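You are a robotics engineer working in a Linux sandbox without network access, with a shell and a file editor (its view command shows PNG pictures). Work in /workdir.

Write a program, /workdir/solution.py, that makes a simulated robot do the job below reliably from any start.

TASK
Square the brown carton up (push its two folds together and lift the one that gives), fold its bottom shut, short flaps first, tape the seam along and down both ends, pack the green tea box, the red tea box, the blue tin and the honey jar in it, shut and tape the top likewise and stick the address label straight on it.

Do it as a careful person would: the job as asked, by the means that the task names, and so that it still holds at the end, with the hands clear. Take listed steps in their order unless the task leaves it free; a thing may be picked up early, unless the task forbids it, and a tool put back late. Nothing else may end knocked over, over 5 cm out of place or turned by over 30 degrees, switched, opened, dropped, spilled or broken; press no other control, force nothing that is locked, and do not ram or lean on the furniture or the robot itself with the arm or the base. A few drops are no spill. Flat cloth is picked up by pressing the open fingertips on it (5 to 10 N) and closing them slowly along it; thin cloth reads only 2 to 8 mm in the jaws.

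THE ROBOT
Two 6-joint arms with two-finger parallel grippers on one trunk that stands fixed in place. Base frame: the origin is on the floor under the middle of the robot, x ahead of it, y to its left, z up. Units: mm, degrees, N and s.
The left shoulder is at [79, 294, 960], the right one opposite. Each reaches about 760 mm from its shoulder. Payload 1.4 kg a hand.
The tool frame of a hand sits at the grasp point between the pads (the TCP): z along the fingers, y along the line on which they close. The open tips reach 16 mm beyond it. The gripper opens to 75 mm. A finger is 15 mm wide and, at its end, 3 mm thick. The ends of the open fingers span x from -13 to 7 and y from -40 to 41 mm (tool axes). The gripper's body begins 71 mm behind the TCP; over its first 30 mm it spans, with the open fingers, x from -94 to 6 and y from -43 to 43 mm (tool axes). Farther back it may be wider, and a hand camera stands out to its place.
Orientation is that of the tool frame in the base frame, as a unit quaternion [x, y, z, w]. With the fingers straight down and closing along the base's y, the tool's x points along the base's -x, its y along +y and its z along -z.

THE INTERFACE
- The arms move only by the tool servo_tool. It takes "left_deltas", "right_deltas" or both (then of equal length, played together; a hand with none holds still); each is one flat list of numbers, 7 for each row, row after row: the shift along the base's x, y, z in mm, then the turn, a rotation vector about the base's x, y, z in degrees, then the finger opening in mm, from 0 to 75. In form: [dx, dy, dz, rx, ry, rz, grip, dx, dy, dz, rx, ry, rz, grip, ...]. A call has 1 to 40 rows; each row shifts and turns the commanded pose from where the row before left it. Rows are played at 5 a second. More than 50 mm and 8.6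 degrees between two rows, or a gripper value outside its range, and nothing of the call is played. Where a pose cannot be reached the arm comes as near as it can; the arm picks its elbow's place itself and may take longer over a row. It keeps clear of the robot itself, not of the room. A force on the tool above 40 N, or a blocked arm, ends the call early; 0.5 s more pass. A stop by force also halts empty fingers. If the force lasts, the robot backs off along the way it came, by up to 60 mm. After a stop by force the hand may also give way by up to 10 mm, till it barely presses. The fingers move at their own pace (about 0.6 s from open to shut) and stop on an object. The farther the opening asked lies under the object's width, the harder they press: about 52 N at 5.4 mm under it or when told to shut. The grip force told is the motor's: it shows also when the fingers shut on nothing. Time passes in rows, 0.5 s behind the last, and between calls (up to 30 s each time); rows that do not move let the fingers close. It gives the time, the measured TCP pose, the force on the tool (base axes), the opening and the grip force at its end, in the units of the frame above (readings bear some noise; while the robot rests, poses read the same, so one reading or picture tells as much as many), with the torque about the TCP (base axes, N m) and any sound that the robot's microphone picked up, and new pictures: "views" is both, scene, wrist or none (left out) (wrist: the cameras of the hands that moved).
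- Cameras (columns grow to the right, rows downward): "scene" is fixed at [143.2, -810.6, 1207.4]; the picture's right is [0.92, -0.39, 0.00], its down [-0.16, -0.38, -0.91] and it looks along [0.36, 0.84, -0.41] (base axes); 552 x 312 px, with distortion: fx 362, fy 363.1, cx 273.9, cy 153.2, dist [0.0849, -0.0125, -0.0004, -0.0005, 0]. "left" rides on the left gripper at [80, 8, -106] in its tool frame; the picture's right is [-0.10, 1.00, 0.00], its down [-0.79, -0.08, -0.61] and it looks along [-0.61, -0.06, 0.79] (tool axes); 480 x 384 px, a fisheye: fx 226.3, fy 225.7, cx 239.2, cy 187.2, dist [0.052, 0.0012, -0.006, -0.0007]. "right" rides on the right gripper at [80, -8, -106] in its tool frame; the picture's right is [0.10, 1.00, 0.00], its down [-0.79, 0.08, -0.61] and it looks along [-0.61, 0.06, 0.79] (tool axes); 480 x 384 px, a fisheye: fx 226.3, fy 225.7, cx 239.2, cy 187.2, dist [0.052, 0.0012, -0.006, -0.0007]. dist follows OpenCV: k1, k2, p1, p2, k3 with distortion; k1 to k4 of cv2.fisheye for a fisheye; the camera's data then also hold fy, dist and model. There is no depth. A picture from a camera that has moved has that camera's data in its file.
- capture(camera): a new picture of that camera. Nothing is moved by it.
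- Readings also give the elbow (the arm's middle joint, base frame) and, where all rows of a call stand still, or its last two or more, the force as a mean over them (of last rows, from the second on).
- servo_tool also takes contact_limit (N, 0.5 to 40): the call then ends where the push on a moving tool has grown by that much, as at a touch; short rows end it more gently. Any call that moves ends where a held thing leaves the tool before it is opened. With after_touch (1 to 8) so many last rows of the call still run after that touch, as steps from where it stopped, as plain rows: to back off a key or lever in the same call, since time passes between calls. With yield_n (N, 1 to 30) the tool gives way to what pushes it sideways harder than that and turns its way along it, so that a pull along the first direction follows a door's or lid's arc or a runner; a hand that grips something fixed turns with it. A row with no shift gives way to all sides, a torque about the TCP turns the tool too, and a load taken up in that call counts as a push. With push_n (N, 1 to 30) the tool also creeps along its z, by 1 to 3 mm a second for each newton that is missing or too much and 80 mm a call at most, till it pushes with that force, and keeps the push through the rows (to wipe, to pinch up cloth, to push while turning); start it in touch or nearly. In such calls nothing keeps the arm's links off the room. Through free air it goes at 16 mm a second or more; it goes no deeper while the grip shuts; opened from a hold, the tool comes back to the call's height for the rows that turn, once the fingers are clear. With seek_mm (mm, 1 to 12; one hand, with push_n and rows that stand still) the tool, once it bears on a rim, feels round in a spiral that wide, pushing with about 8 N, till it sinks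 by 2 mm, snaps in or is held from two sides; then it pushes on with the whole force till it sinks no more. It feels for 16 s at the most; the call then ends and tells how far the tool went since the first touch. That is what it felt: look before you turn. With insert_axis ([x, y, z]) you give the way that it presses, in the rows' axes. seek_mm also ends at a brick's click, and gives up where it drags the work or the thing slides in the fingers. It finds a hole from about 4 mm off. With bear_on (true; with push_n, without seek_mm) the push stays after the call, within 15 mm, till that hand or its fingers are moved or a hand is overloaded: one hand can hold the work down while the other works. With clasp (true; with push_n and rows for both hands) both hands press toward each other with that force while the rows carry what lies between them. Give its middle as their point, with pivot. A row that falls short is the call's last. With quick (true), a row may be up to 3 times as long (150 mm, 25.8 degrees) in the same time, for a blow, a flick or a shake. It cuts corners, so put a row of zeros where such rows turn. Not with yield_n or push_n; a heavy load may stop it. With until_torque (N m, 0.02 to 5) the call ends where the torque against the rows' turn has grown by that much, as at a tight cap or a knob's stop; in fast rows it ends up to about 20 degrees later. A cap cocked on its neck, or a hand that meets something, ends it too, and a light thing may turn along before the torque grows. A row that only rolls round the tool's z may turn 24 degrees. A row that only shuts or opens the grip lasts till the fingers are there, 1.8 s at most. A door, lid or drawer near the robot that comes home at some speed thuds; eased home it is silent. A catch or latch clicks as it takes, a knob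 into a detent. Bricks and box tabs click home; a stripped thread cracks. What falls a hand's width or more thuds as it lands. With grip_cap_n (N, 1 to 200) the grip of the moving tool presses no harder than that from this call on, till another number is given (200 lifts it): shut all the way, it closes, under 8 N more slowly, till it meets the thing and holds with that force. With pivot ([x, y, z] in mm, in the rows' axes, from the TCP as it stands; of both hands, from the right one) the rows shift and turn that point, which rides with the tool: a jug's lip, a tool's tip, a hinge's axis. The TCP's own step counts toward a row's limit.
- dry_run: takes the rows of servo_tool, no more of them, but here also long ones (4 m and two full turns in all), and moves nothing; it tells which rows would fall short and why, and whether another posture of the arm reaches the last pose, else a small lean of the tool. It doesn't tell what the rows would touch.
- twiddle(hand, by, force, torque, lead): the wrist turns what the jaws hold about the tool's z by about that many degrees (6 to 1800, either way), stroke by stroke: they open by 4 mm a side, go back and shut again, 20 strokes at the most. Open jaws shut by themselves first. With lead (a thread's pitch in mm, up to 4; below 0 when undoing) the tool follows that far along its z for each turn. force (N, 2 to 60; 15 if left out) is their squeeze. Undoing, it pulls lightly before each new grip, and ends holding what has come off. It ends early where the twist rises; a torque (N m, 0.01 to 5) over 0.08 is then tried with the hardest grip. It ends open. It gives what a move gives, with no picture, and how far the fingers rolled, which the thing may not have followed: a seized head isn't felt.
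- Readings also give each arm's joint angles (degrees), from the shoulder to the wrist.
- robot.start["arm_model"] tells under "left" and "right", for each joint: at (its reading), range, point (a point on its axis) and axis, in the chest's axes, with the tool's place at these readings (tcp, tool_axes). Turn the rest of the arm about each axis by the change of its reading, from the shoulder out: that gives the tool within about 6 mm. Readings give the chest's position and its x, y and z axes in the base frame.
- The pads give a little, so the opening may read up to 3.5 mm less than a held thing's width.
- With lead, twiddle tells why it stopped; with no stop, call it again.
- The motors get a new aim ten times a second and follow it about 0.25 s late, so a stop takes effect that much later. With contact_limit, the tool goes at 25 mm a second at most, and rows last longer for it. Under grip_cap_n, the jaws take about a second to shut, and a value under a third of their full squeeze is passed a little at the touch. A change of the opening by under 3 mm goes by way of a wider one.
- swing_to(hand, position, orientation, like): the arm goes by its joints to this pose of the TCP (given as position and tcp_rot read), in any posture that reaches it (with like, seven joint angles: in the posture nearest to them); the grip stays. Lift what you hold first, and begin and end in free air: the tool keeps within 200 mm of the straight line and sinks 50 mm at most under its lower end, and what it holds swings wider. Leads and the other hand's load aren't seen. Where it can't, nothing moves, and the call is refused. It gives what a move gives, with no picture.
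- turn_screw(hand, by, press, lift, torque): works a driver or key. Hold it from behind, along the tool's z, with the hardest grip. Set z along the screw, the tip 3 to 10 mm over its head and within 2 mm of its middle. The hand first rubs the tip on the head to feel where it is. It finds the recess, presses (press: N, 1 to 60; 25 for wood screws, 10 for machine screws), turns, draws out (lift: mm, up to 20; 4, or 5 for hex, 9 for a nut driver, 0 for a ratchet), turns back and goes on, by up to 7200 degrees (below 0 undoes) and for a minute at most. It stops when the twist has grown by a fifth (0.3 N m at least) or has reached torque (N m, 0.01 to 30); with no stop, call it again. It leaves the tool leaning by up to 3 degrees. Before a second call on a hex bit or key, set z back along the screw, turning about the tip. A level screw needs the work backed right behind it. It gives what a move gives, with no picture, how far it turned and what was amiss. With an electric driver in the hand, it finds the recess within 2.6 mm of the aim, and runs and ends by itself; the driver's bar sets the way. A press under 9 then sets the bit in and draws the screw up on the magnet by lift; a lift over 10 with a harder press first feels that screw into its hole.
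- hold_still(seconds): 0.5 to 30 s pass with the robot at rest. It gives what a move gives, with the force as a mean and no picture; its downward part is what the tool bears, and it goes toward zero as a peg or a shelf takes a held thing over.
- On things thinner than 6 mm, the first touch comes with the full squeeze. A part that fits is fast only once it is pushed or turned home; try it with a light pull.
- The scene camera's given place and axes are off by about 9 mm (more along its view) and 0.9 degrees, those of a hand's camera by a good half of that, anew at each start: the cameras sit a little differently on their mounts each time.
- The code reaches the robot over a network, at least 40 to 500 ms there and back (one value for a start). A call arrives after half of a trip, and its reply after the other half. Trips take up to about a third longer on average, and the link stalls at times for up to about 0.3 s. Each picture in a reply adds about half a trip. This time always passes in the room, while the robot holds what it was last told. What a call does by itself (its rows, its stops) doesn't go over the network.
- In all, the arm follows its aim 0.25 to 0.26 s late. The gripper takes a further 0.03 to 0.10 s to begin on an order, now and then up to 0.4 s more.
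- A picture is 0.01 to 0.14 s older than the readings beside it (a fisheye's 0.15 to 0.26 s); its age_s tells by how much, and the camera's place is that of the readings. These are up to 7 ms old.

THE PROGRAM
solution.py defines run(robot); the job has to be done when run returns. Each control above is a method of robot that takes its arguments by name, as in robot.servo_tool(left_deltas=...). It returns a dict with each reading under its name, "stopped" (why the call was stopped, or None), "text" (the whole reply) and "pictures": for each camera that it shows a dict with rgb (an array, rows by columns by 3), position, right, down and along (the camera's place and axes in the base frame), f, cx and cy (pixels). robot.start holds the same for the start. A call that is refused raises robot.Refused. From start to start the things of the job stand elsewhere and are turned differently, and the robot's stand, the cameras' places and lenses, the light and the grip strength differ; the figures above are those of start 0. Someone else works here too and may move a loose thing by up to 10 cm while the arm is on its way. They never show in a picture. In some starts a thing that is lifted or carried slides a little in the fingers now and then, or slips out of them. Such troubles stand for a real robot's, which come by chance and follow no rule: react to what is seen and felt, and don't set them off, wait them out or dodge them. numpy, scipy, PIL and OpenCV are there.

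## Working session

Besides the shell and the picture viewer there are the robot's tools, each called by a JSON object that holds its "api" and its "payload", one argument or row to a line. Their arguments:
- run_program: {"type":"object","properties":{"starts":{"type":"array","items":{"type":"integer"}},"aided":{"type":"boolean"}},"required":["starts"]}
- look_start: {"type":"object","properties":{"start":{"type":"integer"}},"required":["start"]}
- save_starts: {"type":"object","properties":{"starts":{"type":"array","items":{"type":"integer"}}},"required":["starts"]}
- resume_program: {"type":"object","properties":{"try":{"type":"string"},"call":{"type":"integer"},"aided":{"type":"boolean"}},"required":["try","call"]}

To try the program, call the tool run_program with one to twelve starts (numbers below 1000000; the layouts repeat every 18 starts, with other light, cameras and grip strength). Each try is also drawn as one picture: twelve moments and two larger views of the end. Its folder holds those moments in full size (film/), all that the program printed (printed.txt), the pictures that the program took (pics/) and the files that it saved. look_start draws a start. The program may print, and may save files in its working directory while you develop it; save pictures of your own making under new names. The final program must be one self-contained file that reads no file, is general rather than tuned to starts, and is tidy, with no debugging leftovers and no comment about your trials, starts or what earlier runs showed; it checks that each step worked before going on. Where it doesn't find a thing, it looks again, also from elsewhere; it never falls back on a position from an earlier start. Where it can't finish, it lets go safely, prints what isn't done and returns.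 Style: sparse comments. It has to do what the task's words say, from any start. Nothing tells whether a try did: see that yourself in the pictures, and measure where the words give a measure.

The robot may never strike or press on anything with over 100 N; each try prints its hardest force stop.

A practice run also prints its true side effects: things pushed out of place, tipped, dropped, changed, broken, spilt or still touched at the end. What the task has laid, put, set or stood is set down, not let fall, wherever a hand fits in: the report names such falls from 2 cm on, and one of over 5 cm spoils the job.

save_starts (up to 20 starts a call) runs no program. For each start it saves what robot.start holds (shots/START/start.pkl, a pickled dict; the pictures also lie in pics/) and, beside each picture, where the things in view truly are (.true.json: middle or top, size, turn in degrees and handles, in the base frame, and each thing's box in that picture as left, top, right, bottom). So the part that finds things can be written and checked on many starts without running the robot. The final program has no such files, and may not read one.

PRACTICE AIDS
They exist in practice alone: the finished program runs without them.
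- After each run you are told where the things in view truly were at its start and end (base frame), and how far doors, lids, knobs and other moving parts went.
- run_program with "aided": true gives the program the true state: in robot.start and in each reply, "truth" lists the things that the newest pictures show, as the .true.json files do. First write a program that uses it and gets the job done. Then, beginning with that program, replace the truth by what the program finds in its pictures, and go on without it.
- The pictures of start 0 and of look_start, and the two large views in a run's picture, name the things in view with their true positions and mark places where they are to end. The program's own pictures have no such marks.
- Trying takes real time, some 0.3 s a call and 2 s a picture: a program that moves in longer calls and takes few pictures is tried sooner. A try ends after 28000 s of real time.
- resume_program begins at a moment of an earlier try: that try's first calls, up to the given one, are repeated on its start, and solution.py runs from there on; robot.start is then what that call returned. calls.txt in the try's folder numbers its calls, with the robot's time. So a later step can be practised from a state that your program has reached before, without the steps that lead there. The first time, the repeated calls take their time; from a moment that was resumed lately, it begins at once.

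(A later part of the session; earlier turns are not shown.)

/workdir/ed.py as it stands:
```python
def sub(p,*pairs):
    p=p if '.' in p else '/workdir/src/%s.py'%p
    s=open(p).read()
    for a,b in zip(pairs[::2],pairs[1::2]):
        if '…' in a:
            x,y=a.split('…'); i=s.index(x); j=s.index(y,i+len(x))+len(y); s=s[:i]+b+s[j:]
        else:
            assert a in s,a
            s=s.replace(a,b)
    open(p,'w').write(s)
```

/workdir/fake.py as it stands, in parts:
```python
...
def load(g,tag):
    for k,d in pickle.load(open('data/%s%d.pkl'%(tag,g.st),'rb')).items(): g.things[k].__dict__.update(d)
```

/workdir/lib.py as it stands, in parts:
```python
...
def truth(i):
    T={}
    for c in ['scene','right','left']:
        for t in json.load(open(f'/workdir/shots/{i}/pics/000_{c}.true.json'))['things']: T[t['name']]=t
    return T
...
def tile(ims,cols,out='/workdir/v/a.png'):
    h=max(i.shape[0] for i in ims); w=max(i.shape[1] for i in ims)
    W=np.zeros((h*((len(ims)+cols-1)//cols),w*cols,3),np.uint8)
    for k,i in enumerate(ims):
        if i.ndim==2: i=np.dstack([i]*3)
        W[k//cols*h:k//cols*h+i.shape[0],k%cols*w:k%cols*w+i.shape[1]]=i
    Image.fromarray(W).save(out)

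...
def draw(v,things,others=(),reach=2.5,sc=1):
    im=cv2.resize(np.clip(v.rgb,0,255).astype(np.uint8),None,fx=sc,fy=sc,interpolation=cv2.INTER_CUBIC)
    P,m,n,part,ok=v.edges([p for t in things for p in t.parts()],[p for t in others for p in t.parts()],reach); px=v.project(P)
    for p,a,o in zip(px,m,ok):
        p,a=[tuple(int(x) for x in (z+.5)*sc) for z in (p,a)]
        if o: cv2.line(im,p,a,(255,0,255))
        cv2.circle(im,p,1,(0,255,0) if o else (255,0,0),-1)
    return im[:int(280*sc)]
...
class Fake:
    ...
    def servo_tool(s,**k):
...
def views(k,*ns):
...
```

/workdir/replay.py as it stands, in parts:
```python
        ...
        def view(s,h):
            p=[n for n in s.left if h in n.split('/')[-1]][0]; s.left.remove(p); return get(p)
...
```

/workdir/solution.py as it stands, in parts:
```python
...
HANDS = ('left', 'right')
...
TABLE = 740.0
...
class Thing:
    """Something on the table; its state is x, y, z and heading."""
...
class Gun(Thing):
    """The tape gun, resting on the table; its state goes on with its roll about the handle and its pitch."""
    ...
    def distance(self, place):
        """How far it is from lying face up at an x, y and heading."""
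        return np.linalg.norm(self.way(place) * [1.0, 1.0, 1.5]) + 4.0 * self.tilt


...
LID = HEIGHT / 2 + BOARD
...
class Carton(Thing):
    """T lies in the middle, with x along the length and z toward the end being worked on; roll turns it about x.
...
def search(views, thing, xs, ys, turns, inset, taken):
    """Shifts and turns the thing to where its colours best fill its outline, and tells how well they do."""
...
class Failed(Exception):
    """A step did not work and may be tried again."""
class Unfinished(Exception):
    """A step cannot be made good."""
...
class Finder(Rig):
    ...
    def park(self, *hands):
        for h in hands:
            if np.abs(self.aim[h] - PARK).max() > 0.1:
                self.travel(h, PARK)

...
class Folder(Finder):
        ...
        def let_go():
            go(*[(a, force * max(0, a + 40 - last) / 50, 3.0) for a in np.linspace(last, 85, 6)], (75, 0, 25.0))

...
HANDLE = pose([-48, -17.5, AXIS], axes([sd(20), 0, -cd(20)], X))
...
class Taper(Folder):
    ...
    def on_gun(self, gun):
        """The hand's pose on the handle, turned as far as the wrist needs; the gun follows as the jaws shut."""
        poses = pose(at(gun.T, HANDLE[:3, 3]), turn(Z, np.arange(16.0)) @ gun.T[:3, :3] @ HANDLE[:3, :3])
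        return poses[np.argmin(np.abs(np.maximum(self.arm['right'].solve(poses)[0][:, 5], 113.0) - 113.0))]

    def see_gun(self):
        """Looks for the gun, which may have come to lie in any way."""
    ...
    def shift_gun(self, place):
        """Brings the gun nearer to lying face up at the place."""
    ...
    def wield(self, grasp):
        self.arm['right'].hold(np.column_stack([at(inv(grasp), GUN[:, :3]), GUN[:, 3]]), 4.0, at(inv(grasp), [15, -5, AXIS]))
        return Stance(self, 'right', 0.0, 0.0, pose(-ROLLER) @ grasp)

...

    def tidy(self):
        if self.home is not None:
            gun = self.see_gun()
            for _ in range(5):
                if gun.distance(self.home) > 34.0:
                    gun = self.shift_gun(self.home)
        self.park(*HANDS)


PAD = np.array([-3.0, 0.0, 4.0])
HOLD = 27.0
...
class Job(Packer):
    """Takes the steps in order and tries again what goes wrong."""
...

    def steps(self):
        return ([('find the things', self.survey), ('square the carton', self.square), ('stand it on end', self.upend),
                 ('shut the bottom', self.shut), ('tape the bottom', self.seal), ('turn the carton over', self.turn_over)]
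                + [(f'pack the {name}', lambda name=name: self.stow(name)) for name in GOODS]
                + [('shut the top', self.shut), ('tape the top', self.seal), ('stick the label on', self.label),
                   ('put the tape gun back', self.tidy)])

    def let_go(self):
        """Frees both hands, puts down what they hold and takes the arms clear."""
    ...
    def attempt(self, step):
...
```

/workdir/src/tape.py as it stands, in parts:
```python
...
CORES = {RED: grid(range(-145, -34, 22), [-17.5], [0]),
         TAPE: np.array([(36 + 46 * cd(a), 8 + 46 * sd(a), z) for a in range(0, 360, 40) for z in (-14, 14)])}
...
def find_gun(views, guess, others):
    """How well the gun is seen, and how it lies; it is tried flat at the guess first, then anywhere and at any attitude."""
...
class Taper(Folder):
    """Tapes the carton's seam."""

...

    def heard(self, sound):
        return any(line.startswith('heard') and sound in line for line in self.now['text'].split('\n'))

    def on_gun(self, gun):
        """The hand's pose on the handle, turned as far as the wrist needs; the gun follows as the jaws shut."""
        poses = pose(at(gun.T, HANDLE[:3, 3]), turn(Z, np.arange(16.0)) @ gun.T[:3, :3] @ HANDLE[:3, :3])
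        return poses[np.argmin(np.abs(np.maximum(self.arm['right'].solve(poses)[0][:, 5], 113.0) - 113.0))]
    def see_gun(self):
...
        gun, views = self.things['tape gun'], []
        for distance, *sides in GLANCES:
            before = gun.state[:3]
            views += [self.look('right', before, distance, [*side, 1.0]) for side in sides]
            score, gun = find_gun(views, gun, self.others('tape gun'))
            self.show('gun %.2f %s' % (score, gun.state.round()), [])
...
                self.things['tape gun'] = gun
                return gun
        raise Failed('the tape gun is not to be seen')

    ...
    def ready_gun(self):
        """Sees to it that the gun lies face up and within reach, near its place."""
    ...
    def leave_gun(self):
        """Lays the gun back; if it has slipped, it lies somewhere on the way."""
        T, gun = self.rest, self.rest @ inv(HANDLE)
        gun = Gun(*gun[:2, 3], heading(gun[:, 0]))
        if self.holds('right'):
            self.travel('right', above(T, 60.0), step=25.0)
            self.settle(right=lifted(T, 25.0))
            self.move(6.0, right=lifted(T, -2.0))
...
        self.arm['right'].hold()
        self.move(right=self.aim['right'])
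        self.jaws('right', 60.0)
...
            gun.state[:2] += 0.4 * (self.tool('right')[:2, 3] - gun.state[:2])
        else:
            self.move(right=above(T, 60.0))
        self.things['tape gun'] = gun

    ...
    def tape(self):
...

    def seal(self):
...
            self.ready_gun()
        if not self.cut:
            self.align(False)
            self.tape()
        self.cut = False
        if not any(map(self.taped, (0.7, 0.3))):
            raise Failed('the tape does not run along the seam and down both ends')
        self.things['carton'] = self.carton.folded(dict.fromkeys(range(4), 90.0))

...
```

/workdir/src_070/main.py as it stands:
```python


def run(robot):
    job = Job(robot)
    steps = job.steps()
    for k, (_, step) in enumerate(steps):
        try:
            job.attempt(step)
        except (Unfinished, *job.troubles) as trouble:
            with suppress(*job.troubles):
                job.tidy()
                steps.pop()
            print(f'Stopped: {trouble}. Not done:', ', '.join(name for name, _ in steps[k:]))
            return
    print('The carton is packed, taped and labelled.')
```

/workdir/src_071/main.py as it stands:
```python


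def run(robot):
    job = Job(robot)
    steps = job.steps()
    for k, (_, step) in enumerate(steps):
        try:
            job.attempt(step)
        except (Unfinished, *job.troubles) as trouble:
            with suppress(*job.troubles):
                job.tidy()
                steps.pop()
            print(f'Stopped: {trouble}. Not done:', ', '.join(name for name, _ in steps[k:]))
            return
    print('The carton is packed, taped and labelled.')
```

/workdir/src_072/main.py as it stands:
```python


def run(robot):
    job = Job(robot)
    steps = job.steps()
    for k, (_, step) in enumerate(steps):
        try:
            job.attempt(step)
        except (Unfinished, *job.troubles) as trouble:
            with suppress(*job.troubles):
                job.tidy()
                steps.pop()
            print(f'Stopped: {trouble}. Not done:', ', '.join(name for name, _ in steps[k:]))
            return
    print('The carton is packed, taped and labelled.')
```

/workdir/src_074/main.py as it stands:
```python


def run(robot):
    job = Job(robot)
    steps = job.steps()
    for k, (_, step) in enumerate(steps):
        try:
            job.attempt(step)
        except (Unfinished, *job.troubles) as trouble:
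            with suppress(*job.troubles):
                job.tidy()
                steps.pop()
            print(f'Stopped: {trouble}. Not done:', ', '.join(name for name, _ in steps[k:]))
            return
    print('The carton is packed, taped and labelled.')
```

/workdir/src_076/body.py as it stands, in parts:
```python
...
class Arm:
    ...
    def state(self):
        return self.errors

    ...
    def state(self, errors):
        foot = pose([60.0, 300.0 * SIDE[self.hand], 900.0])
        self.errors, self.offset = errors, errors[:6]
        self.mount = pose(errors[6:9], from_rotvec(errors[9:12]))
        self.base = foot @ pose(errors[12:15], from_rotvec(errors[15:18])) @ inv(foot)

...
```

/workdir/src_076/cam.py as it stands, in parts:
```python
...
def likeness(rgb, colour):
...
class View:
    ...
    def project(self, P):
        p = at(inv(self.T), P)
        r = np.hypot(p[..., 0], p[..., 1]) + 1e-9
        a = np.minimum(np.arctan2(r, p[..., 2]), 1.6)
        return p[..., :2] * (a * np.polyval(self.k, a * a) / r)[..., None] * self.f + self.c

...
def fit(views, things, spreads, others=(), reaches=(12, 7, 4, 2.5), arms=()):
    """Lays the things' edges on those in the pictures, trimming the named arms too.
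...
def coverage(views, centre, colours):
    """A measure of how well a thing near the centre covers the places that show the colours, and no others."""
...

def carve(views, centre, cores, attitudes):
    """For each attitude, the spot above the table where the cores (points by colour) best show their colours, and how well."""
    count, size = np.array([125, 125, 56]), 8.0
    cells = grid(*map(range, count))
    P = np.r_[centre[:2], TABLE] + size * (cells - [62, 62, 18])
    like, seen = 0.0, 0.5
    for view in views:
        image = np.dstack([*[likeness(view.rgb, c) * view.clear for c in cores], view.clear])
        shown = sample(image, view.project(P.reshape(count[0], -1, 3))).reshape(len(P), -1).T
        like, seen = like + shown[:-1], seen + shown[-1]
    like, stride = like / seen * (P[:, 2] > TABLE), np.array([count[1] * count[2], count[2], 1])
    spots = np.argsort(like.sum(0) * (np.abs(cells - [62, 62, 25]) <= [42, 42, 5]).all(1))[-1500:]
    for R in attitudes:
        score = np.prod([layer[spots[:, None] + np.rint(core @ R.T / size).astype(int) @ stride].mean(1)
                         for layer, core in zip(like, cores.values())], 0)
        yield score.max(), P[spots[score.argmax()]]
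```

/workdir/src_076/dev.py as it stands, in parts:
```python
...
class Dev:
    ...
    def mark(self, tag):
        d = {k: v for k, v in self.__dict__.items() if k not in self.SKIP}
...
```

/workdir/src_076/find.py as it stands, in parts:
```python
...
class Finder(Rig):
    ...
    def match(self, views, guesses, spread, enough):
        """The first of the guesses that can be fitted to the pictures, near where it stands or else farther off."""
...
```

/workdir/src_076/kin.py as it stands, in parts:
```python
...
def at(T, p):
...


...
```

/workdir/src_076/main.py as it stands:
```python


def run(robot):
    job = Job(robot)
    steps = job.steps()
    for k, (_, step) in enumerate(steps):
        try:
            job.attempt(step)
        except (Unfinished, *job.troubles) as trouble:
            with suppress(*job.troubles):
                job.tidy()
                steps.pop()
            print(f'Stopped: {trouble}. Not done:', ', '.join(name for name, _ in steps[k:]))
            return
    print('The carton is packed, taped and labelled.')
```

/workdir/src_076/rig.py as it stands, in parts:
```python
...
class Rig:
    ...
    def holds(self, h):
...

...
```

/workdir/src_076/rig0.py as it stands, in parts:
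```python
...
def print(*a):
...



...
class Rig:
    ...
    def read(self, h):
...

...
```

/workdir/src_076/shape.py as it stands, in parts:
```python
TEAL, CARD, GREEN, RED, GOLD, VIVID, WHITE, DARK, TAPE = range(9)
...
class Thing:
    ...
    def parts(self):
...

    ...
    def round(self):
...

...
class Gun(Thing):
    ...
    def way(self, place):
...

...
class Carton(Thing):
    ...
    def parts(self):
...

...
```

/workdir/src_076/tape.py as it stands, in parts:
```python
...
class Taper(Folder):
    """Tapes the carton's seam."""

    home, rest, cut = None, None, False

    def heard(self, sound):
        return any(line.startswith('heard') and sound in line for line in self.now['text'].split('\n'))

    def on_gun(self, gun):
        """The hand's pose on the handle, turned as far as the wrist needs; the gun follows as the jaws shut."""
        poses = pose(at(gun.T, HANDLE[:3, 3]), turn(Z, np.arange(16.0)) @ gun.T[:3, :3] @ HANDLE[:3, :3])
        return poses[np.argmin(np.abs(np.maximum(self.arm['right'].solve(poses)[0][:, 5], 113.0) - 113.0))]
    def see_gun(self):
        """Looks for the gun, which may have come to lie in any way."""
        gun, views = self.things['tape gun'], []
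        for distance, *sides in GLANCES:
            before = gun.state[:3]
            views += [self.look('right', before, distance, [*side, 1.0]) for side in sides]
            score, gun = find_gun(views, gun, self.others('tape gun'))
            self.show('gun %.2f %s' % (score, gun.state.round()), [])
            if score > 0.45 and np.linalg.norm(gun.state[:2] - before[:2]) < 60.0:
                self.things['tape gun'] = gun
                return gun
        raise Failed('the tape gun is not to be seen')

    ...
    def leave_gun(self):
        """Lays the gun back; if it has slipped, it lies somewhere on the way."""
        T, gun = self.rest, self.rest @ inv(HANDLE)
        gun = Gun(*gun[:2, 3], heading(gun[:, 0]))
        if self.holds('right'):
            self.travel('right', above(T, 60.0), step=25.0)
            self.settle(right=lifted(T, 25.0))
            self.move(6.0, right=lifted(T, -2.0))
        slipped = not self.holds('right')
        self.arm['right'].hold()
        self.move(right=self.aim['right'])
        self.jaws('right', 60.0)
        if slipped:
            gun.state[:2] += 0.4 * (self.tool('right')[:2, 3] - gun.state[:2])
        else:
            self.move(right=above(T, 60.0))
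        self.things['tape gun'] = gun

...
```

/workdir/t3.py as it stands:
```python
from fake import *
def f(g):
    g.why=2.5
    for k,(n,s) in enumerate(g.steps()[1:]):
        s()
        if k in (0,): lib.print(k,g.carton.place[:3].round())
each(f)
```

View /workdir/runs/076_start219/film.png

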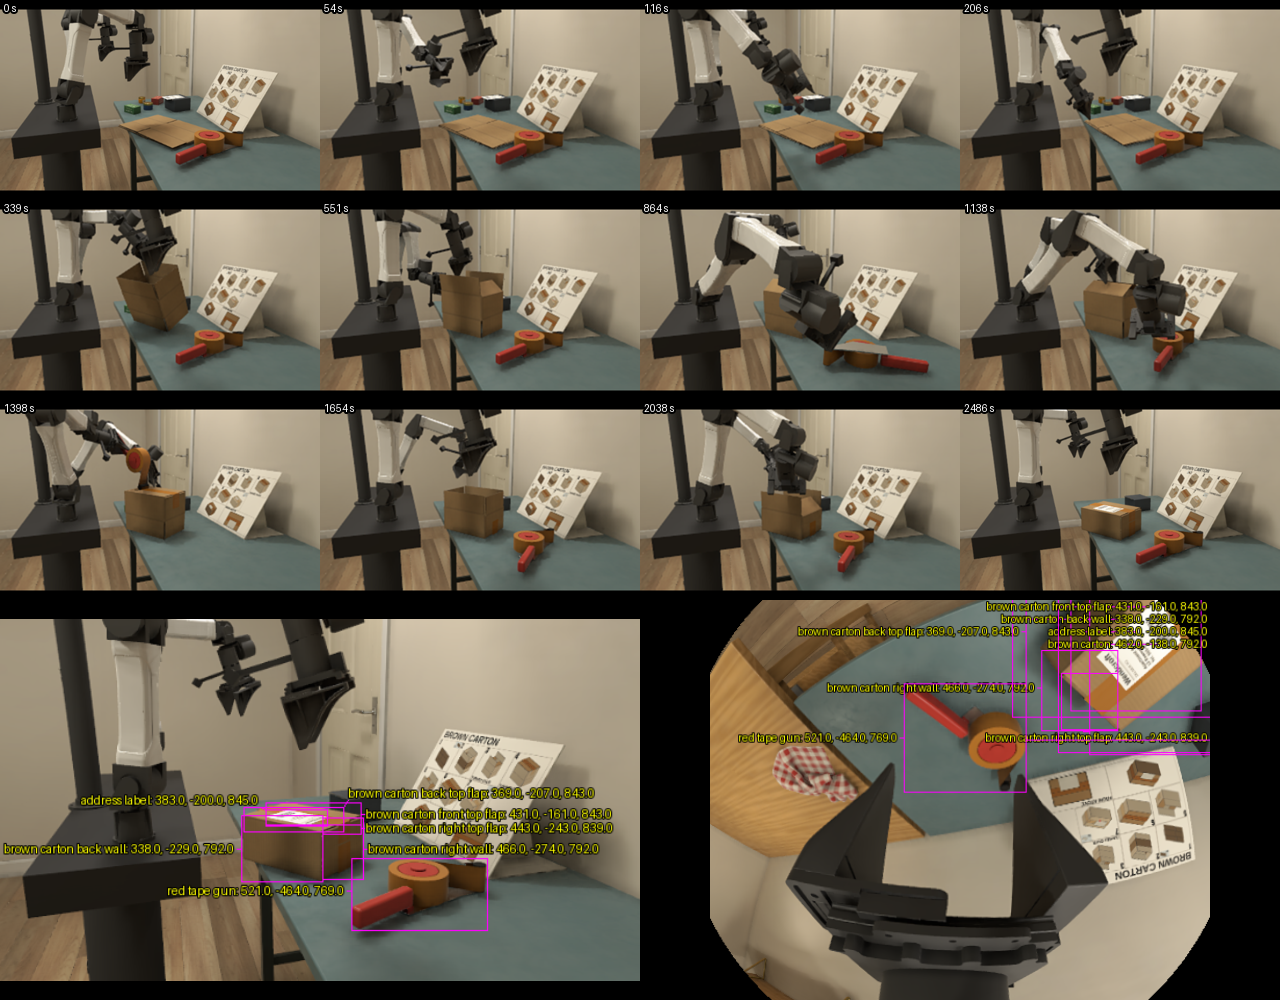

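```bash
cd /workdir && for d in runs/074_* runs/076_*; do echo -n "${d#runs/} $(grep -c swing $d/calls.txt); "; done; echo; grep -n "strayed" src/tape.py; python3 - <<'E'
from ed import sub
if 'strayed' not in open('src/tape.py').read():
  sub('tape',
"home, rest, cut = None, None, False","home, rest, cut, strayed = None, None, False, False",
'''        """Looks for the gun, which may have come to lie in any way."""''',
'''        """Looks for the gun, which may have come to lie in any way; the more views agree, the poorer a fit will do."""''',
"if score > 0.45 and np.linalg.norm(gun.state[:2] - before[:2]) < 60.0:",
"if score > min(0.45, 0.57 - 0.03 * len(views)) and np.linalg.norm(gun.state[:2] - before[:2]) < 60.0:",
"        slipped = not self.holds('right')\n","        self.strayed = not self.holds('right')\n",
"        if slipped:\n","        if self.strayed:\n",
'''    def seal(self):
        self.ready_gun()
''','''    def seal(self):
        if self.strayed or not self.cut:
            self.strayed = False
            self.ready_gun()
''')
E
cat go.py; sed -n 1,123p src/dev.py | cut -c1-200
```

```text
074_start200 0; 074_start201 0; 074_start202 0; 074_start203 0; 074_start204 0; 074_start205 0; 074_start206 0; 074_start207 0; 074_start208 0; 074_start209 0; 074_start210 0; 074_start211 0; 076_start212 0; 076_start213 0; 076_start214 0; 076_start215 0; 076_start216 0; 076_start217 0; 076_start218 0; 076_start219 4; 076_start220 2; 076_start221 0; 076_start222 0; 076_start223 0; 


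class G(Dev, Job):
    def trouble(self, e):
        import traceback
        print('#%d TROUBLE %s %s' % (self.n, str(e)[:120], ' '.join('%s:%d' % (t.name, t.lineno) for t in traceback.extract_tb(e.__traceback__)[1:])))

@guarded
def run(robot):
    g = G(robot, RES)
    for k, (name, step) in enumerate(g.steps()):
        if k < getattr(g, 'done', 0): continue
        g.attempt(step); g.done = k + 1; g.mark('s%d' % (k + 1))
        if g.done == UPTO: break


import pickle, time, glob, os, sys
np.set_printoptions(precision=1, suppress=True, linewidth=200, legacy='1.25')
_print = print
def print(*a):
    with open('out.txt', 'a') as f: _print(' '.join(' '.join(str(x) for x in a).replace('. ', ' ').replace('.]', ']').split()).replace('[ ', '['), file=f)
def short_name(t): return t['name'].replace('brown carton ', '').replace('red tape', 'tape').replace('carton leaflet', 'leaflet').replace('address ', '')
def true_carton(T):
    """Frame with z toward the bottom flaps, y toward the back wall; skew; flap angles (bottom first)."""
    a = [T[k]['now'] if k != 'back wall' else 180 - T[k]['now'] for k in ('left wall', 'right wall', 'back wall') if k in T]
    a = a[0] if a else 90.0
    e = np.array([cd(a), 0, sd(a)]); n = np.array([sd(a), 0, -cd(a)]); o = -75 * e
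    side = {'front': (o, -Z, 50.75), 'back': (o + 150 * e, Z, 50.75), 'left': (-110 * X, -n, 47.25), 'right': (110 * X, n, 47.25)}
    A, B, D, E = [], [], [], []
    for k, (c, out, hv) in side.items():
        name = 'brown carton' if k == 'front' else k + ' wall'
        if name in T: A.append(c + 1.75 * out); B.append(T[name]['centre'])
        if k != 'front' and name in T: D.append(-Y); E.append(T[name]['axis'])
        for end, s in (('top', 1), ('bottom', -1)):
            t = T.get('%s %s flap' % (k, end))
            if t: A.append(c + s * hv * Y + 1.75 * out); B.append(t['pivot']); D.append(np.cross(s * Y, -out)); E.append(t['axis'])
    if len(A) < 2: return None, a
    A, B = np.array(A), np.array(B, float)
    R = Rot.align_vectors(np.vstack([B - B.mean(0), 60 * np.array(E)]), np.vstack([A - A.mean(0), 60 * np.array(D)]))[0].as_matrix()
    return pose(B.mean(0) - R @ A.mean(0), R @ np.column_stack([X, Z, -Y])), a

class Dev:
    SKIP = ('robot', 'now', 'q', 'live', 'dice', 'load')
    def __init__(self, robot, res=None):
        self.truth, self.n, self.live, self.gauge = {}, 0, False, np.eye(4)
        super().__init__(robot)
        if res:
            for d in glob.glob('/workdir/runs/%03d_start*' % res):
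                for p in glob.glob(d + '/state*.pkl'):
                    e = pickle.load(open(p, 'rb'))
                    if all(np.allclose(e['key'][k], robot.start[k], atol=.25) for k in e['key']): break
                else: continue
                break
            else: raise Exception('no state')
            self.restore(e)
        self.live = True
        self.note(self.now)
    def restore(self, e):
        self.__dict__.update({k: v for k, v in e['self'].items() if k not in ('arm', 'things')})
        for h in HANDS: self.arm[h].__dict__.update(e['self']['arm'][h])
        self.things = {}
        for k, d in e['self']['things'].items():
            self.things[k] = Carton(0, 0, 0) if k == 'carton' else Gun(0, 0, 0) if k == 'tape gun' else Thing(k, []); self.things[k].__dict__.update(d)
    def mark(self, tag):
        d = {k: v for k, v in self.__dict__.items() if k not in self.SKIP}
        d.update(arm={h: self.arm[h].__dict__ for h in HANDS}, things={k: t.__dict__ for k, t in self.things.items()}, tag=tag)
        pickle.dump(dict(self=d, now={k: v for k, v in self.now.items() if k != 'pictures'}, key={k: self.now[k] for k in ('left_joint angles', 'right_joint angles')}), open('state%03d_%s.pkl' % (self
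        self.show('== %s %s' % (tag, self.carton.state[4:9].round()), [])
    def take(self, r):
        super().take(r)
        if self.live:
            self.n += 1
            odd = [l[:170] for l in r['text'].split('\n') if l and not l.startswith(('left_', 'right_', 'time_s', 'chest')) and 'joints allow' not in l and 'stops so far' not in l and not l.startswith
            if odd: print('   #%d' % self.n, odd)
            self.note(r)
    def note(self, r):
        for t in r.get('truth', []):
            k = short_name(t); old = self.truth.get(k)
            if k in (*GOODS, 'tape gun', 'label', 'label feeder'):
                h = min(HANDS, key=lambda h: np.linalg.norm(self.tool(h)[:3, 3] - t['centre'])); t = dict(t, inhand=at(inv(self.tool(h)), t['centre']), held=self.arm[h].weight > 0)
                if old and np.linalg.norm(np.subtract(old['centre'], t['centre'])) > 8 and min(np.linalg.norm(x.get('inhand', 0)) for x in (t, old)) > (190 if 'brown' in k else 75): print('   #%d MOVE
                if old and t['held'] and old.get('held') and np.linalg.norm(old['inhand']) < 70 and k in GOODS and np.linalg.norm(t['inhand'] - old['inhand']) > 4.5: print('   #%d SLID' % self.n, k, o
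            self.truth[k] = dict(t, n=self.n)
        e = {k: v for k, v in r.items() if k != 'pictures'}
        with open('log.pkl', 'ab') as f: pickle.dump(dict(e, n=self.n, aim=self.aim, sent=self.sent, tool={h: self.tool(h) for h in HANDS}), f)
    def view(self, h):
        v = super().view(h)
        pickle.dump(dict(v.__dict__, raw=np.asarray(self.now['pictures'][h]['rgb'], np.uint8), clear=v.clear.astype(np.uint8), arm=v.arm.__dict__, truth=self.truth, gauge=self.gauge, things={k: t.__di
        return v
    def survey(self):
        super().survey()
        if self.truth: 
            D = self.carton.T @ inv(true_carton(self.truth)[0]); self.gauge = pose([0, 0, 0], turn(Z, heading(D[:3, 0])))
            self.gauge[:2, 3] = (self.carton.state[:3] - at(self.gauge, true_carton(self.truth)[0][:3, 3]))[:2]
            print('edge', self.edge, 'err', *['%.0f' % self.err(k) for k in list(WHERE)[2:]])
    def err(self, k): return np.hypot(*(at(self.gauge, self.truth[k]['centre']) - self.things[k].state[:3])[:2]) if k in self.truth else -1
    def true(self):
        K, a = true_carton({k: t for k, t in self.truth.items() if t.get('n') == self.n})
        if K is not None:
            K = self.gauge @ K
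            if K[:3, 2] @ self.carton.T[:3, 2] < -.5: K = K @ spun(X, 180)
        return K
    def stance(self, h, marks, grip, *a, **kw):
        S = super().stance(h, marks, grip, *a, **kw); rivals = kw.get('rivals'); boxes = self.boxes(*kw.get('without', ['carton']))
        if S.cost > getattr(self, 'why', 1.5):
            arm = self.arm[h]; s = ''
            for k, (t, (T, F, touched)) in enumerate(zip(np.linspace(-.5, .5, len(marks)), marks)):
                q, m = arm.solve(T @ pose(R=from_rotvec(t * S.spin)) @ S.G); a = q + arm.give(q, F, inv(S.G)[:3, 3]); riv = rivals and rivals[min(k, len(rivals) - 1)]
                mm = np.minimum(np.minimum(a - LOW, HIGH - a) + 2, np.minimum(q - LOW, HIGH - q))
                P = arm.balls(q, grip); gt = (gaps(P, touched) - arm.radii) / arm.room; gt[TIPS] = 9; gb = (gaps(P, boxes) - arm.radii) / arm.room
                v = {'J%d' % (mm.argmin() + 1): min(m, mm.min()) / 9, 'carton%d' % gt.argmin(): gt.min(), 'room%d' % gb.argmin(): gb.min(), 'rival': arm.clearance(q, grip, [], other=riv), 'aimed': arm
                s += ''.join(' %d:%s=%.1f' % (k, n, x) for n, x in v.items() if x < .5)
            S.why = " ".join(sorted({w.split(":")[1].split("=")[0][:4]: w for w in sorted(s.split(), key=lambda w: -float(w.split("=")[1]))}.values()))
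        return S
    def show(self, tag='', hands=HANDS, tips=None, K=None):
        s = '#%d t%.0f %s' % (self.n, self.now['time_s'], tag); C = self.true()
        for h in hands:
            s += ' %s%s' % (h[0], at(inv(K if K is not None else C if C is not None else self.carton.T) @ self.tool(h), (tips or {}).get(h, TIP)).round())
        T = {k: t for k, t in self.truth.items() if t.get('n') == self.n}
        if C is not None: D = inv(self.carton.T) @ C; s += ' dC%s%s' % (D[:3, 3].round(), rotvec(D[:3, :3]).round())
        s += ' ' + ' '.join('%s%.0f' % (''.join(w[0] for w in k.split()[:2]), t['now']) for k, t in sorted(T.items()) if 'now' in t and abs(t['now']) > 1.5 and k not in ('back wall', 'right wall' if '
        a, _, b = s.partition(' dC'); b = b.replace('-0 ', '0 ').replace('-0]', '0]'); print(a + (' dC' + b) * (b != getattr(self, 'said', 0))); self.said = b

def guarded(f):
    def run(robot):
        try: f(robot)
        except Exception as e:
            import traceback
            print('EXC', repr(e)[:200], *['%s:%d' % (t.name, t.lineno) for t in traceback.extract_tb(e.__traceback__)][1:])
    return run

import inspect
_approach = Stance.approach
def approach(S, *a):
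    if hasattr(S, 'why'): print('why', inspect.stack()[1].function, S.hand[0], '%.1f' % S.cost, S.why)
    _approach(S, *a)
Stance.approach = approach
```

```bash
cd /workdir && cat > exp/r220.py <<'E'


class G(Dev, Job):
    def trouble(self, e):
        import traceback
        print('#%d TROUBLE %s %s' % (self.n, str(e)[:120], ' '.join('%s:%d' % (t.name, t.lineno) for t in traceback.extract_tb(e.__traceback__)[1:])))

@guarded
def run(robot):
    g = G(robot)
    c, g.edge, th = pickle.load(open('/workdir/data/cal220.pkl', 'rb'))
    for h in HANDS: g.arm[h].state, g.arm[h].gain = c[h]
    g.things = {n: Thing(n, th[n]) for n in ('leaflet', 'label feeder')}
    k = Carton(0, 0, 0); k.roll = 0.0; k.state = np.array([380, -165, TABLE + LID, -57, 90] + [90.0] * 8)
    g.things['carton'] = k
    gun = Gun(*th['tape gun'][[0, 1, 3]]); g.home = gun.place; g.rest = g.on_gun(gun); g.cut = True
    g.grip = {'left': 0.0, 'right': 0.0}; g.wield(HANDLE)
    g.let_go()
    for name, step in g.steps()[11:]:
        g.attempt(step); g.mark('s')
E
./mk 0 14 exp/r220.py
```

```text
20:16:04
```

{"api": "resume_program", "payload": {
  "try": "076_start220",
  "call": 698,
  "aided": true
}}

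```text
start 220: the program ran to its end; ended at 2296 s after 199 calls; force stops 0; side effects: none; picture: runs/078_start220/film.png
truly, at the start (base frame, mm): brown carton middle [288.0, -142.0, 742.0], turned -72.0 degrees; green tea box middle [371.0, 51.0, 760.0], turned 12.0 degrees; brown carton inside top [246.0, -156.0, 818.0], turned -72.0 degrees; red tea box middle [265.0, 202.0, 760.0], turned -172.0 degrees; blue tin middle [397.0, 150.0, 760.0], turned 157.0 degrees; honey jar middle [342.0, 324.0, 760.0], turned -33.0 degrees; address label middle [536.0, 156.0, 815.0], turned -96.0 degrees; brown carton left wall middle [277.0, -109.0, 748.0], turned to 2.0 degrees (shut 90.0, open 0.0); brown carton left top flap middle [358.0, -82.0, 748.0], turned to 0.0 degrees (shut 90.0, open 0.0); brown carton front top flap middle [373.0, -115.0, 742.0], turned to 0.0 degrees (shut 90.0, open 0.0); brown carton left bottom flap middle [197.0, -136.0, 748.0], turned to 0.0 degrees (shut 90.0, open 0.0); brown carton front bottom flap middle [204.0, -170.0, 742.0], turned to 0.0 degrees (shut 90.0, open 0.0); brown carton back wall middle [336.0, -285.0, 751.0], turned to 178.0 degrees (shut 90.0, open 0.0); brown carton back top flap middle [420.0, -257.0, 751.0], turned to 0.0 degrees (shut 90.0, open 0.0); brown carton back bottom flap middle [251.0, -313.0, 751.0], turned to 0.0 degrees (shut 90.0, open 0.0); label feeder middle [561.0, 153.0, 777.0], turned -96.0 degrees
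truly, at the end (base frame, mm): brown carton middle [431.0, -128.0, 792.0], turned -57.0 degrees; address label middle [350.0, -184.0, 845.0], turned -146.0 degrees; red tape gun middle [392.0, -549.0, 767.0], turned 81.0 degrees; brown carton right top flap middle [407.0, -232.0, 839.0], turned to 89.9 degrees (shut 90.0, open 0.0); brown carton back top flap middle [335.0, -192.0, 843.0], turned to 90.2 degrees (shut 90.0, open 0.0); brown carton right wall middle [428.0, -264.0, 792.0], turned to 89.5 degrees (shut 90.0, open 0.0); brown carton back wall middle [303.0, -213.0, 792.0], turned to 90.5 degrees (shut 90.0, open 0.0); brown carton front top flap middle [399.0, -149.0, 843.0], turned to 90.2 degrees (shut 90.0, open 0.0); brown carton left top flap middle [327.0, -108.0, 837.0], turned to 93.5 degrees (shut 90.0, open 0.0); brown carton left wall middle [306.0, -77.0, 792.0], turned to 89.5 degrees (shut 90.0, open 0.0); carton leaflet middle [620.0, -157.0, 873.0], turned -98.0 degrees
truly, parts that move: brown carton left wall turns from 90 (shut) to 0 (open) degrees: 2 at the start, 2 to 135 on the way, 89.5 at the end; brown carton left top flap turns from 90 (shut) to 0 (open) degrees: 0 at the start, 0 to 154.9 on the way, 93.5 at the end; brown carton front top flap turns from 90 (shut) to 0 (open) degrees: 0 at the start, -10.3 to 90.3 on the way, 90.2 at the end; brown carton left bottom flap turns from 90 (shut) to 0 (open) degrees: 0 at the start, 0 to 156 on the way, 89.7 at the end; brown carton front bottom flap turns from 90 (shut) to 0 (open) degrees: 0 at the start, -3.7 to 90.3 on the way, 90 at the end; brown carton back wall turns from 90 (shut) to 0 (open) degrees: 178 at the start, 45 to 178 on the way, 90.5 at the end; brown carton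 back top flap turns from 90 (shut) to 0 (open) degrees: 0 at the start, -3.1 to 90.3 on the way, 90.2 at the end; brown carton back bottom flap turns from 90 (shut) to 0 (open) degrees: 0 at the start, -9.5 to 90.3 on the way, 90 at the end
```

```bash
cd /workdir; cut -c1-170 runs/078_start220/out.txt
```

```text
#12 t1654 gun 0.27 [520 -596 780 -148 176 -23] dC[-1 -14 -2][-0 0 0] bt90 ft90 rt90 rw90
#16 t1668 gun 0.25 [517 -591 767 -146 161 -16] dC[-1 -14 -2][-0 -0 0] bt90 ft90 rt90 rw90
#20 t1683 gun 0.28 [520 -561 768 -163 -83 -20] dC[-1 -14 -2][-0 -0 0] bt90 rt90 rw90
#24 t1703 gun 0.35 [512 -571 765 -161 -89 -21] dC[-1 -14 -2][-0 -0 0] bt90 ft90 rt90 rw90
#24 t1703 shift [512 -571 765 -161 -89 -21] to [418 -544 736 -261 -180 0] at 14
#30 ['stopped in row 11 (right hand): the held thing left the tool; the commanded pose is now the measured one']
#32 TROUBLE a move was cut short seal:1988 ready_gun:1829 shift_gun:1810 move:833 play:852
#50 t1780 taped [67 68 66 66 69 69 65 62 61] dC[-4 -15 0][-0 0 -0] bt90 ft90 lt94 lw90 rt90
#50 t1780 == s [91 90 90 90 90]
#61 t1814 nip 0.20 0.00 dC[-4 -15 0][0 0 -0] bt90 ft90 lt94 lw90 rt90
#81 t1860 label [2 -22 55.2] 0.5 dC[-6 -15 0][-0 -0 -0] bt90 ft90 lt94 lw90 rt90
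#85 t1870 == s [91 90 89 90 90] dC[-4 -14 -1][0 -0 -0] bt90 ft90 lt94 lw90 rt90
#89 t1879 gun 0.11 [563 -864 773 8 75 -13] dC[-4 -14 -1][-0 0 -0] bt90 ft90 lt94 lw90 rt90
#93 t1891 gun 0.14 [422 -924 802 -38 85 -26]
#97 t1903 gun 0.14 [422 -925 801 -37 83 -27]
#101 t1923 gun 0.12 [329 -962 796 -145 150 -23]
#101 TROUBLE the tape gun is not to be seen tidy:1999 see_gun:1749
#115 t1975 gun 0.61 [471 -583 734 182 178 -4] dC[-4 -14 -2][-0 0 -0] bt90 ft90 lt94 lw90 rt90
#115 t1975 shift [471 -583 734 182 178 -4] to [411 -544 736 80 180 0] at 45
why shift_gun r 2.2 1:room16=0.2
#123 MOVED tape gun [-61 41 2]
#129 t2026 gun 0.16 [556 -840 760 23 168 -11]
#133 t2040 gun 0.13 [481 -861 774 12 124 -3]
#137 t2055 gun 0.12 [472 -865 777 15 120 -6]
#141 t2072 gun 0.16 [304 -925 776 -161 -72 -28]
#141 TROUBLE the tape gun is not to be seen tidy:2002 shift_gun:1814 see_gun:1749
#155 t2124 gun 0.12 [528 -832 774 9 87 -11]
#159 t2136 gun 0.15 [539 -939 767 -17 100 -21]
#163 t2151 gun 0.13 [535 -939 770 -19 100 -21]
#167 t2169 gun 0.14 [532 -939 773 -20 100 -22]
#167 TROUBLE the tape gun is not to be seen tidy:1999 see_gun:1749
#181 t2219 gun 0.14 [522 -824 780 11 98 1]
#185 t2231 gun 0.13 [521 -825 777 15 100 -8]
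#189 t2248 gun 0.13 [521 -826 779 16 98 -11]
#193 t2269 gun 0.17 [329 -961 767 -137 151 -13]
#193 TROUBLE the tape gun is not to be seen tidy:1999 see_gun:1749
EXC Failed('the tape gun is not to be seen') run:2445 attempt:2293 tidy:1999 see_gun:1749
```

```bash
cd /workdir && python3 - <<'E'
from ed import sub
sub('cam',
"        image = np.dstack([*[likeness(view.rgb, c) * view.clear for c in cores], view.clear])\n",
"        image = np.dstack([*[likeness(view.rgb, c) * view.clear for c in (*cores, TEAL)], view.clear])\n",
"""    like, stride = like / seen * (P[:, 2] > TABLE), np.array([count[1] * count[2], count[2], 1])
    spots = np.argsort(like.sum(0) * (np.abs(cells - [62, 62, 25]) <= [42, 42, 5]).all(1))[-1500:]
""",
"""    table = expanse((like[-1] / seen).reshape(count)[..., 18] > 0.5)[cells[:, 0], cells[:, 1]]
    like, stride = like[:-1] / seen * (P[:, 2] > TABLE), np.array([count[1] * count[2], count[2], 1])
    like *= 0.4 + 0.6 * table
    spots = np.argsort(like.sum(0) * table * (np.abs(cells - [62, 62, 25]) <= [42, 42, 5]).all(1))[-1500:]
""",
"def carve(", '''def expanse(mask):
    """The mask's largest patch, filled out to its convex hull."""
    patches, filled = cv2.findContours(np.uint8(mask), cv2.RETR_EXTERNAL, cv2.CHAIN_APPROX_SIMPLE)[0], np.zeros(mask.shape, np.uint8)
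    return cv2.fillConvexPoly(filled, cv2.convexHull(max(patches, key=cv2.contourArea)), 1) if patches else filled


def carve(''')
E
cat > t.py <<'E'
from lib import *
import re,sys,multiprocessing as mp
def cases(run):
    for d in sorted(glob.glob('runs/%03d_*'%run)):
        st=int(d.split('start')[1]); seq=[]; out=[]
        for l in open(d+'/out.txt'):
            m=re.match(r'#(\d+) t\d+ gun (\S+) \[([^\]]*)',l)
            if m:
                n=int(m[1])
                if seq and n-seq[-1][0]>6: out.append(seq); seq=[]
                seq.append((n,float(m[2]),np.array(m[3].split(),float)))
        out.append(seq)
        for s in out:
            if s and s[0][1]<.7: yield (run,st),s
def one(k,s):
    ns=[n for n in range(s[0][0]-3,s[-1][0]+1)]; V=[v for v in views(k,*ns) if v.arm.hand=='right'][-2*len(s):]
    gun=V[0].things['tape gun']; oth=[t for n,t in V[0].things.items() if n!='tape gun']; r=''; bad=False
    t=V[-1].truth.get('tape gun'); c=at(V[-1].gauge,t['centre'])
    for i,(n,sc,st) in enumerate(s):
        a,gun=find_gun(V[:2*i+2],gun,oth); e0,e1=[np.hypot(*(x[:2]-c[:2])) for x in (st,gun.state)]
        r+=' | %.2f>%.2f e%d>%d'%(sc,a,e0,e1); bad|=abs(a-sc)>.05 or e1>50
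    return '%s %d%s'%(k,s[0][0],r) if bad else None
C=[c for run in map(int,sys.argv[1:]) for c in cases(run)]
with mp.Pool(2) as p: R=p.starmap(one,C,1)
print(len(R)); print(*[r for r in R if r],sep='\n')
E
time python3 t.py 78 73 72
```

```text
multiprocessing.pool.RemoteTraceback: 
"""
Traceback (most recent call last):
  File "/workdir/t.py", line 20, in one
    a,gun=find_gun(V[:2*i+2],gun,oth); e0,e1=[np.hypot(*(x[:2]-c[:2])) for x in (st,gun.state)]
          ~~~~~~~~^^^^^^^^^^^^^^^^^^^
  File "/workdir/src/tape.py", line 54, in find_gun
    scores, spots = map(np.array, zip(*carve(views, guess.state, CORES, attitudes)))
                                  ~~~^^^^^^^^^^^^^^^^^^^^^^^^^^^^^^^^^^^^^^^^^^^^^^
  File "/workdir/src/cam.py", line 262, in carve
    table = expanse((like[-1] / seen).reshape(count)[..., 18] > 0.5)[cells[:, 0], cells[:, 1]]
            ~~~~~~~~~~~~~~~~~~~~~~~~~~~~~~~~~~~~~~~~~~~~~~~~~~~~~~~~^^^^^^^^^^^^^^^^^^^^^^^^^^
IndexError: arrays used as indices must be of integer (or boolean) type
"""

The above exception was the direct cause of the following exception:

Traceback (most recent call last):
  File "/workdir/t.py", line 24, in <module>
    with mp.Pool(2) as p: R=p.starmap(one,C,1)
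                            ~~~~~~~~~^^^^^^^^^
IndexError: arrays used as indices must be of integer (or boolean) type

real	0m12.341s
user	0m9.772s
sys	0m1.343s
```

```bash
cd /workdir && python3 - <<'E'
from ed import sub
sub('cam',"[..., 18] > 0.5)[cells[:, 0], cells[:, 1]]","[..., 18] > 0.4).repeat(count[2])")
E
time python3 t.py 78 73 72 2>&1 | tail -30
```

```text
11
(78, 220) 89 | 0.11>0.21 e295>377 | 0.14>0.31 e336>398 | 0.14>0.31 e337>392 | 0.12>0.32 e393>396
(78, 220) 129 | 0.16>0.34 e334>19 | 0.13>0.62 e324>19 | 0.12>0.62 e325>19 | 0.16>0.61 e386>19
(78, 220) 155 | 0.12>0.23 e313>322 | 0.15>0.25 e416>318 | 0.13>0.15 e415>337 | 0.14>0.20 e414>321
(78, 220) 181 | 0.14>0.00 e304>340 | 0.13>0.23 e304>324 | 0.13>0.26 e305>324 | 0.17>0.24 e416>339
(72, 100) 727 | 0.18>0.18 e64>64 | 0.30>0.30 e46>46 | 0.46>0.34 e2>46
real	2m42.248s
user	3m42.093s
sys	0m6.272s
```

```bash
cd /workdir && cat > t2.py <<'E'
from lib import *
import lib
V=views((78,220),87,89,91,93)
M=[]; e=lib.expanse
def ex(m): r=e(m); M.append(cv2.resize(np.uint8(m*150+r*100)[::-1,::-1],(200,200),interpolation=0)); return r
lib.expanse=ex
gun=V[0].things['tape gun']; print(gun.state.round()); oth=[t for n,t in V[0].things.items() if n!='tape gun']
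for k in (2,4):
    s,gun=find_gun(V[:k],gun,oth); print(s,gun.state.round())
g2=Gun(471,-583,182,178,-4); print(fit(V[:2],[g2],[[15,15,8,6,12,8]],oth),coverage(V[:2],g2.state[:3],CORES)(g2))
tile([cv2.resize(draw(v,[gun]),(342,200)) for v in V]+M,4)
E
python3 t2.py
```

```text
[ 512. -571.  765. -161.  -89.  -21.]
0.21357336196762444 [ 413. -214.  769.  -59.  -85.  -13.]
0.3131640362835708 [ 428. -191.  788.   64. -142.   21.]
[(0.7727272727272727, 68)] 0.5246514
```

View /workdir/v/a.png

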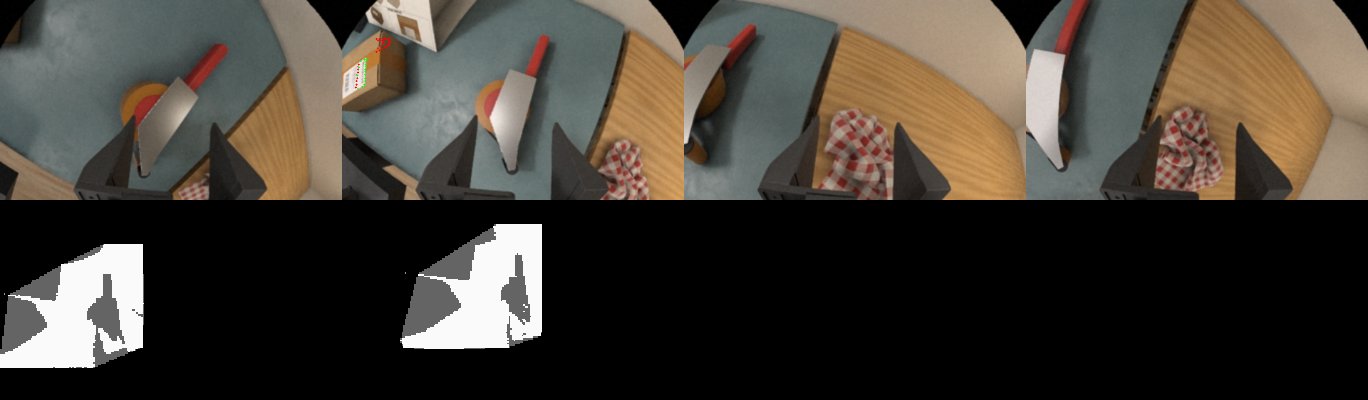

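```bash
cd /workdir && python3 - <<'E'
from ed import sub
sub('cam',
"    def rays(self, px):", '''    def beside(self, things):
        """Marks where the picture shows neither the robot nor the things."""
        free = np.ones_like(self.clear)
        for T, prism in (part for thing in things for part in thing.parts()):
            cv2.fillConvexPoly(free, cv2.convexHull(np.int32(self.project(at(T, prism.corners)))), 0)
        return self.clear * cv2.erode(free, None, iterations=4)

    def rays(self, px):''',
"def carve(views, centre, cores, attitudes):","def carve(views, centre, cores, attitudes, others):",
"        image = np.dstack([*[likeness(view.rgb, c) * view.clear for c in (*cores, TEAL)], view.clear])\n",
"        clear = view.beside(others)\n        image = np.dstack([*[likeness(view.rgb, c) * clear for c in (*cores, TEAL)], clear])\n",
"    like *= 0.4 + 0.6 * table\n","")
sub('tape',"        scores, spots = map(np.array, zip(*carve(views, guess.state, CORES, attitudes)))",
"        coloured = [thing for thing in others if thing.name != 'leaflet']\n        scores, spots = map(np.array, zip(*carve(views, guess.state, CORES, attitudes, coloured)))")
E
sed -i 's/^C=\[c for run in map(int,sys.argv\[1:\]) for c in cases(run)\]/C=[c for run in map(int,sys.argv[1:]) for c in cases(run) if (c[0][0],c[1][0][0]) not in ((78,155),(78,181))]/' t.py
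time timeout 570 python3 t.py 78 73 72 2>&1 | tail -30
```

```text
9
(78, 220) 89 | 0.11>0.11 e295>256 | 0.14>0.57 e336>17 | 0.14>0.56 e337>17 | 0.12>0.60 e393>17
(78, 220) 129 | 0.16>0.25 e334>253 | 0.13>0.60 e324>19 | 0.12>0.62 e325>19 | 0.16>0.61 e386>19
real	1m47.467s
user	2m42.177s
sys	0m4.190s
```

```bash
cd /workdir && time timeout 1500 python3 t.py 71 2>&1 | tail -30
```

```text
4

real	0m28.310s
user	0m39.796s
sys	0m1.287s
```

```bash
cd /workdir && python3 - <<'E'
from ed import sub
sub('tape','''    def tidy(self):…        self.park(*HANDS)
''','''    def tidy(self):
        """Brings the gun back to its place and the hands clear."""
        gun = None if self.home is None else self.see_gun()
        for _ in range(8):
            if gun and gun.distance(self.home) > 34.0:
                gun = self.shift_gun(self.home)
        self.park(*HANDS)
        if gun and gun.distance(self.home) > 50.0:
            raise Unfinished('the tape gun is not in its place')
''')
sub('job','''    def steps(self):''','''    def tidy(self):
        if self.load or self.wielding:
            self.let_go()
        super().tidy()

    def steps(self):''')
open('src/main.py','w').write('''

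def run(robot):
    job, undone = Job(robot), []
    for name, step in job.steps():
        if undone and step != job.tidy:
            undone.append(name)
            continue
        try:
            job.attempt(step)
        except (Unfinished, *job.troubles) as trouble:
            print(f'Could not {name}: {trouble}.')
            undone.append(name)
    print(f'Not done: {", ".join(undone)}.' if undone else 'The carton is packed, taped and labelled.')
''')
E
python3 t3.py 3 11 && ./fin && python3 - <<'E'
import re,ast
s=open('/workdir/solution.py').read()
t=ast.parse(s)
names={n.name for n in ast.walk(t) if isinstance(n,(ast.FunctionDef,ast.ClassDef))}|{x.id for n in t.body if isinstance(n,ast.Assign) for g in n.targets for x in ast.walk(g) if isinstance(x,ast.Name)}
print('unused',[n for n in names if len(re.findall(r'\b%s\b'%n,s))<2 and not n.startswith('__')])
print([l.strip()[:80] for l in s.split('\n') if re.search(r'\b(print|open|pickle|truth|show|trouble)\(',l)])
import sys; sys.path.insert(0,'/workdir')
import solution,lib
class J(solution.Job):
    def survey(s): raise solution.Failed('the carton is not to be seen')
solution.Job=J; f=lib.Fake(0); f.swing_to=lambda **k:f.servo_tool()
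solution.run(f)
E
```

```text
3 cpu168 t1199 pin l 3.5; 0 [ 461. -105. -77.]; put r 2.9 0:carton49=0.1
11 cpu172 t1276 0 [ 534. -287. -97.]; put r 2.6 0:carton49=0.2
2316 solution.py
unused []
["print(f'Could not {name}: {trouble}.')", 'print(f\'Not done: {", ".join(undone)}.\' if undone else \'The carton is packed, ta']
Could not find the things: the carton is not to be seen.
Not done: find the things, square the carton, stand it on end, shut the bottom, tape the bottom, turn the carton over, pack the green tea box, pack the red tea box, pack the blue tin, pack the honey jar, shut the top, tape the top, stick the label on.
```

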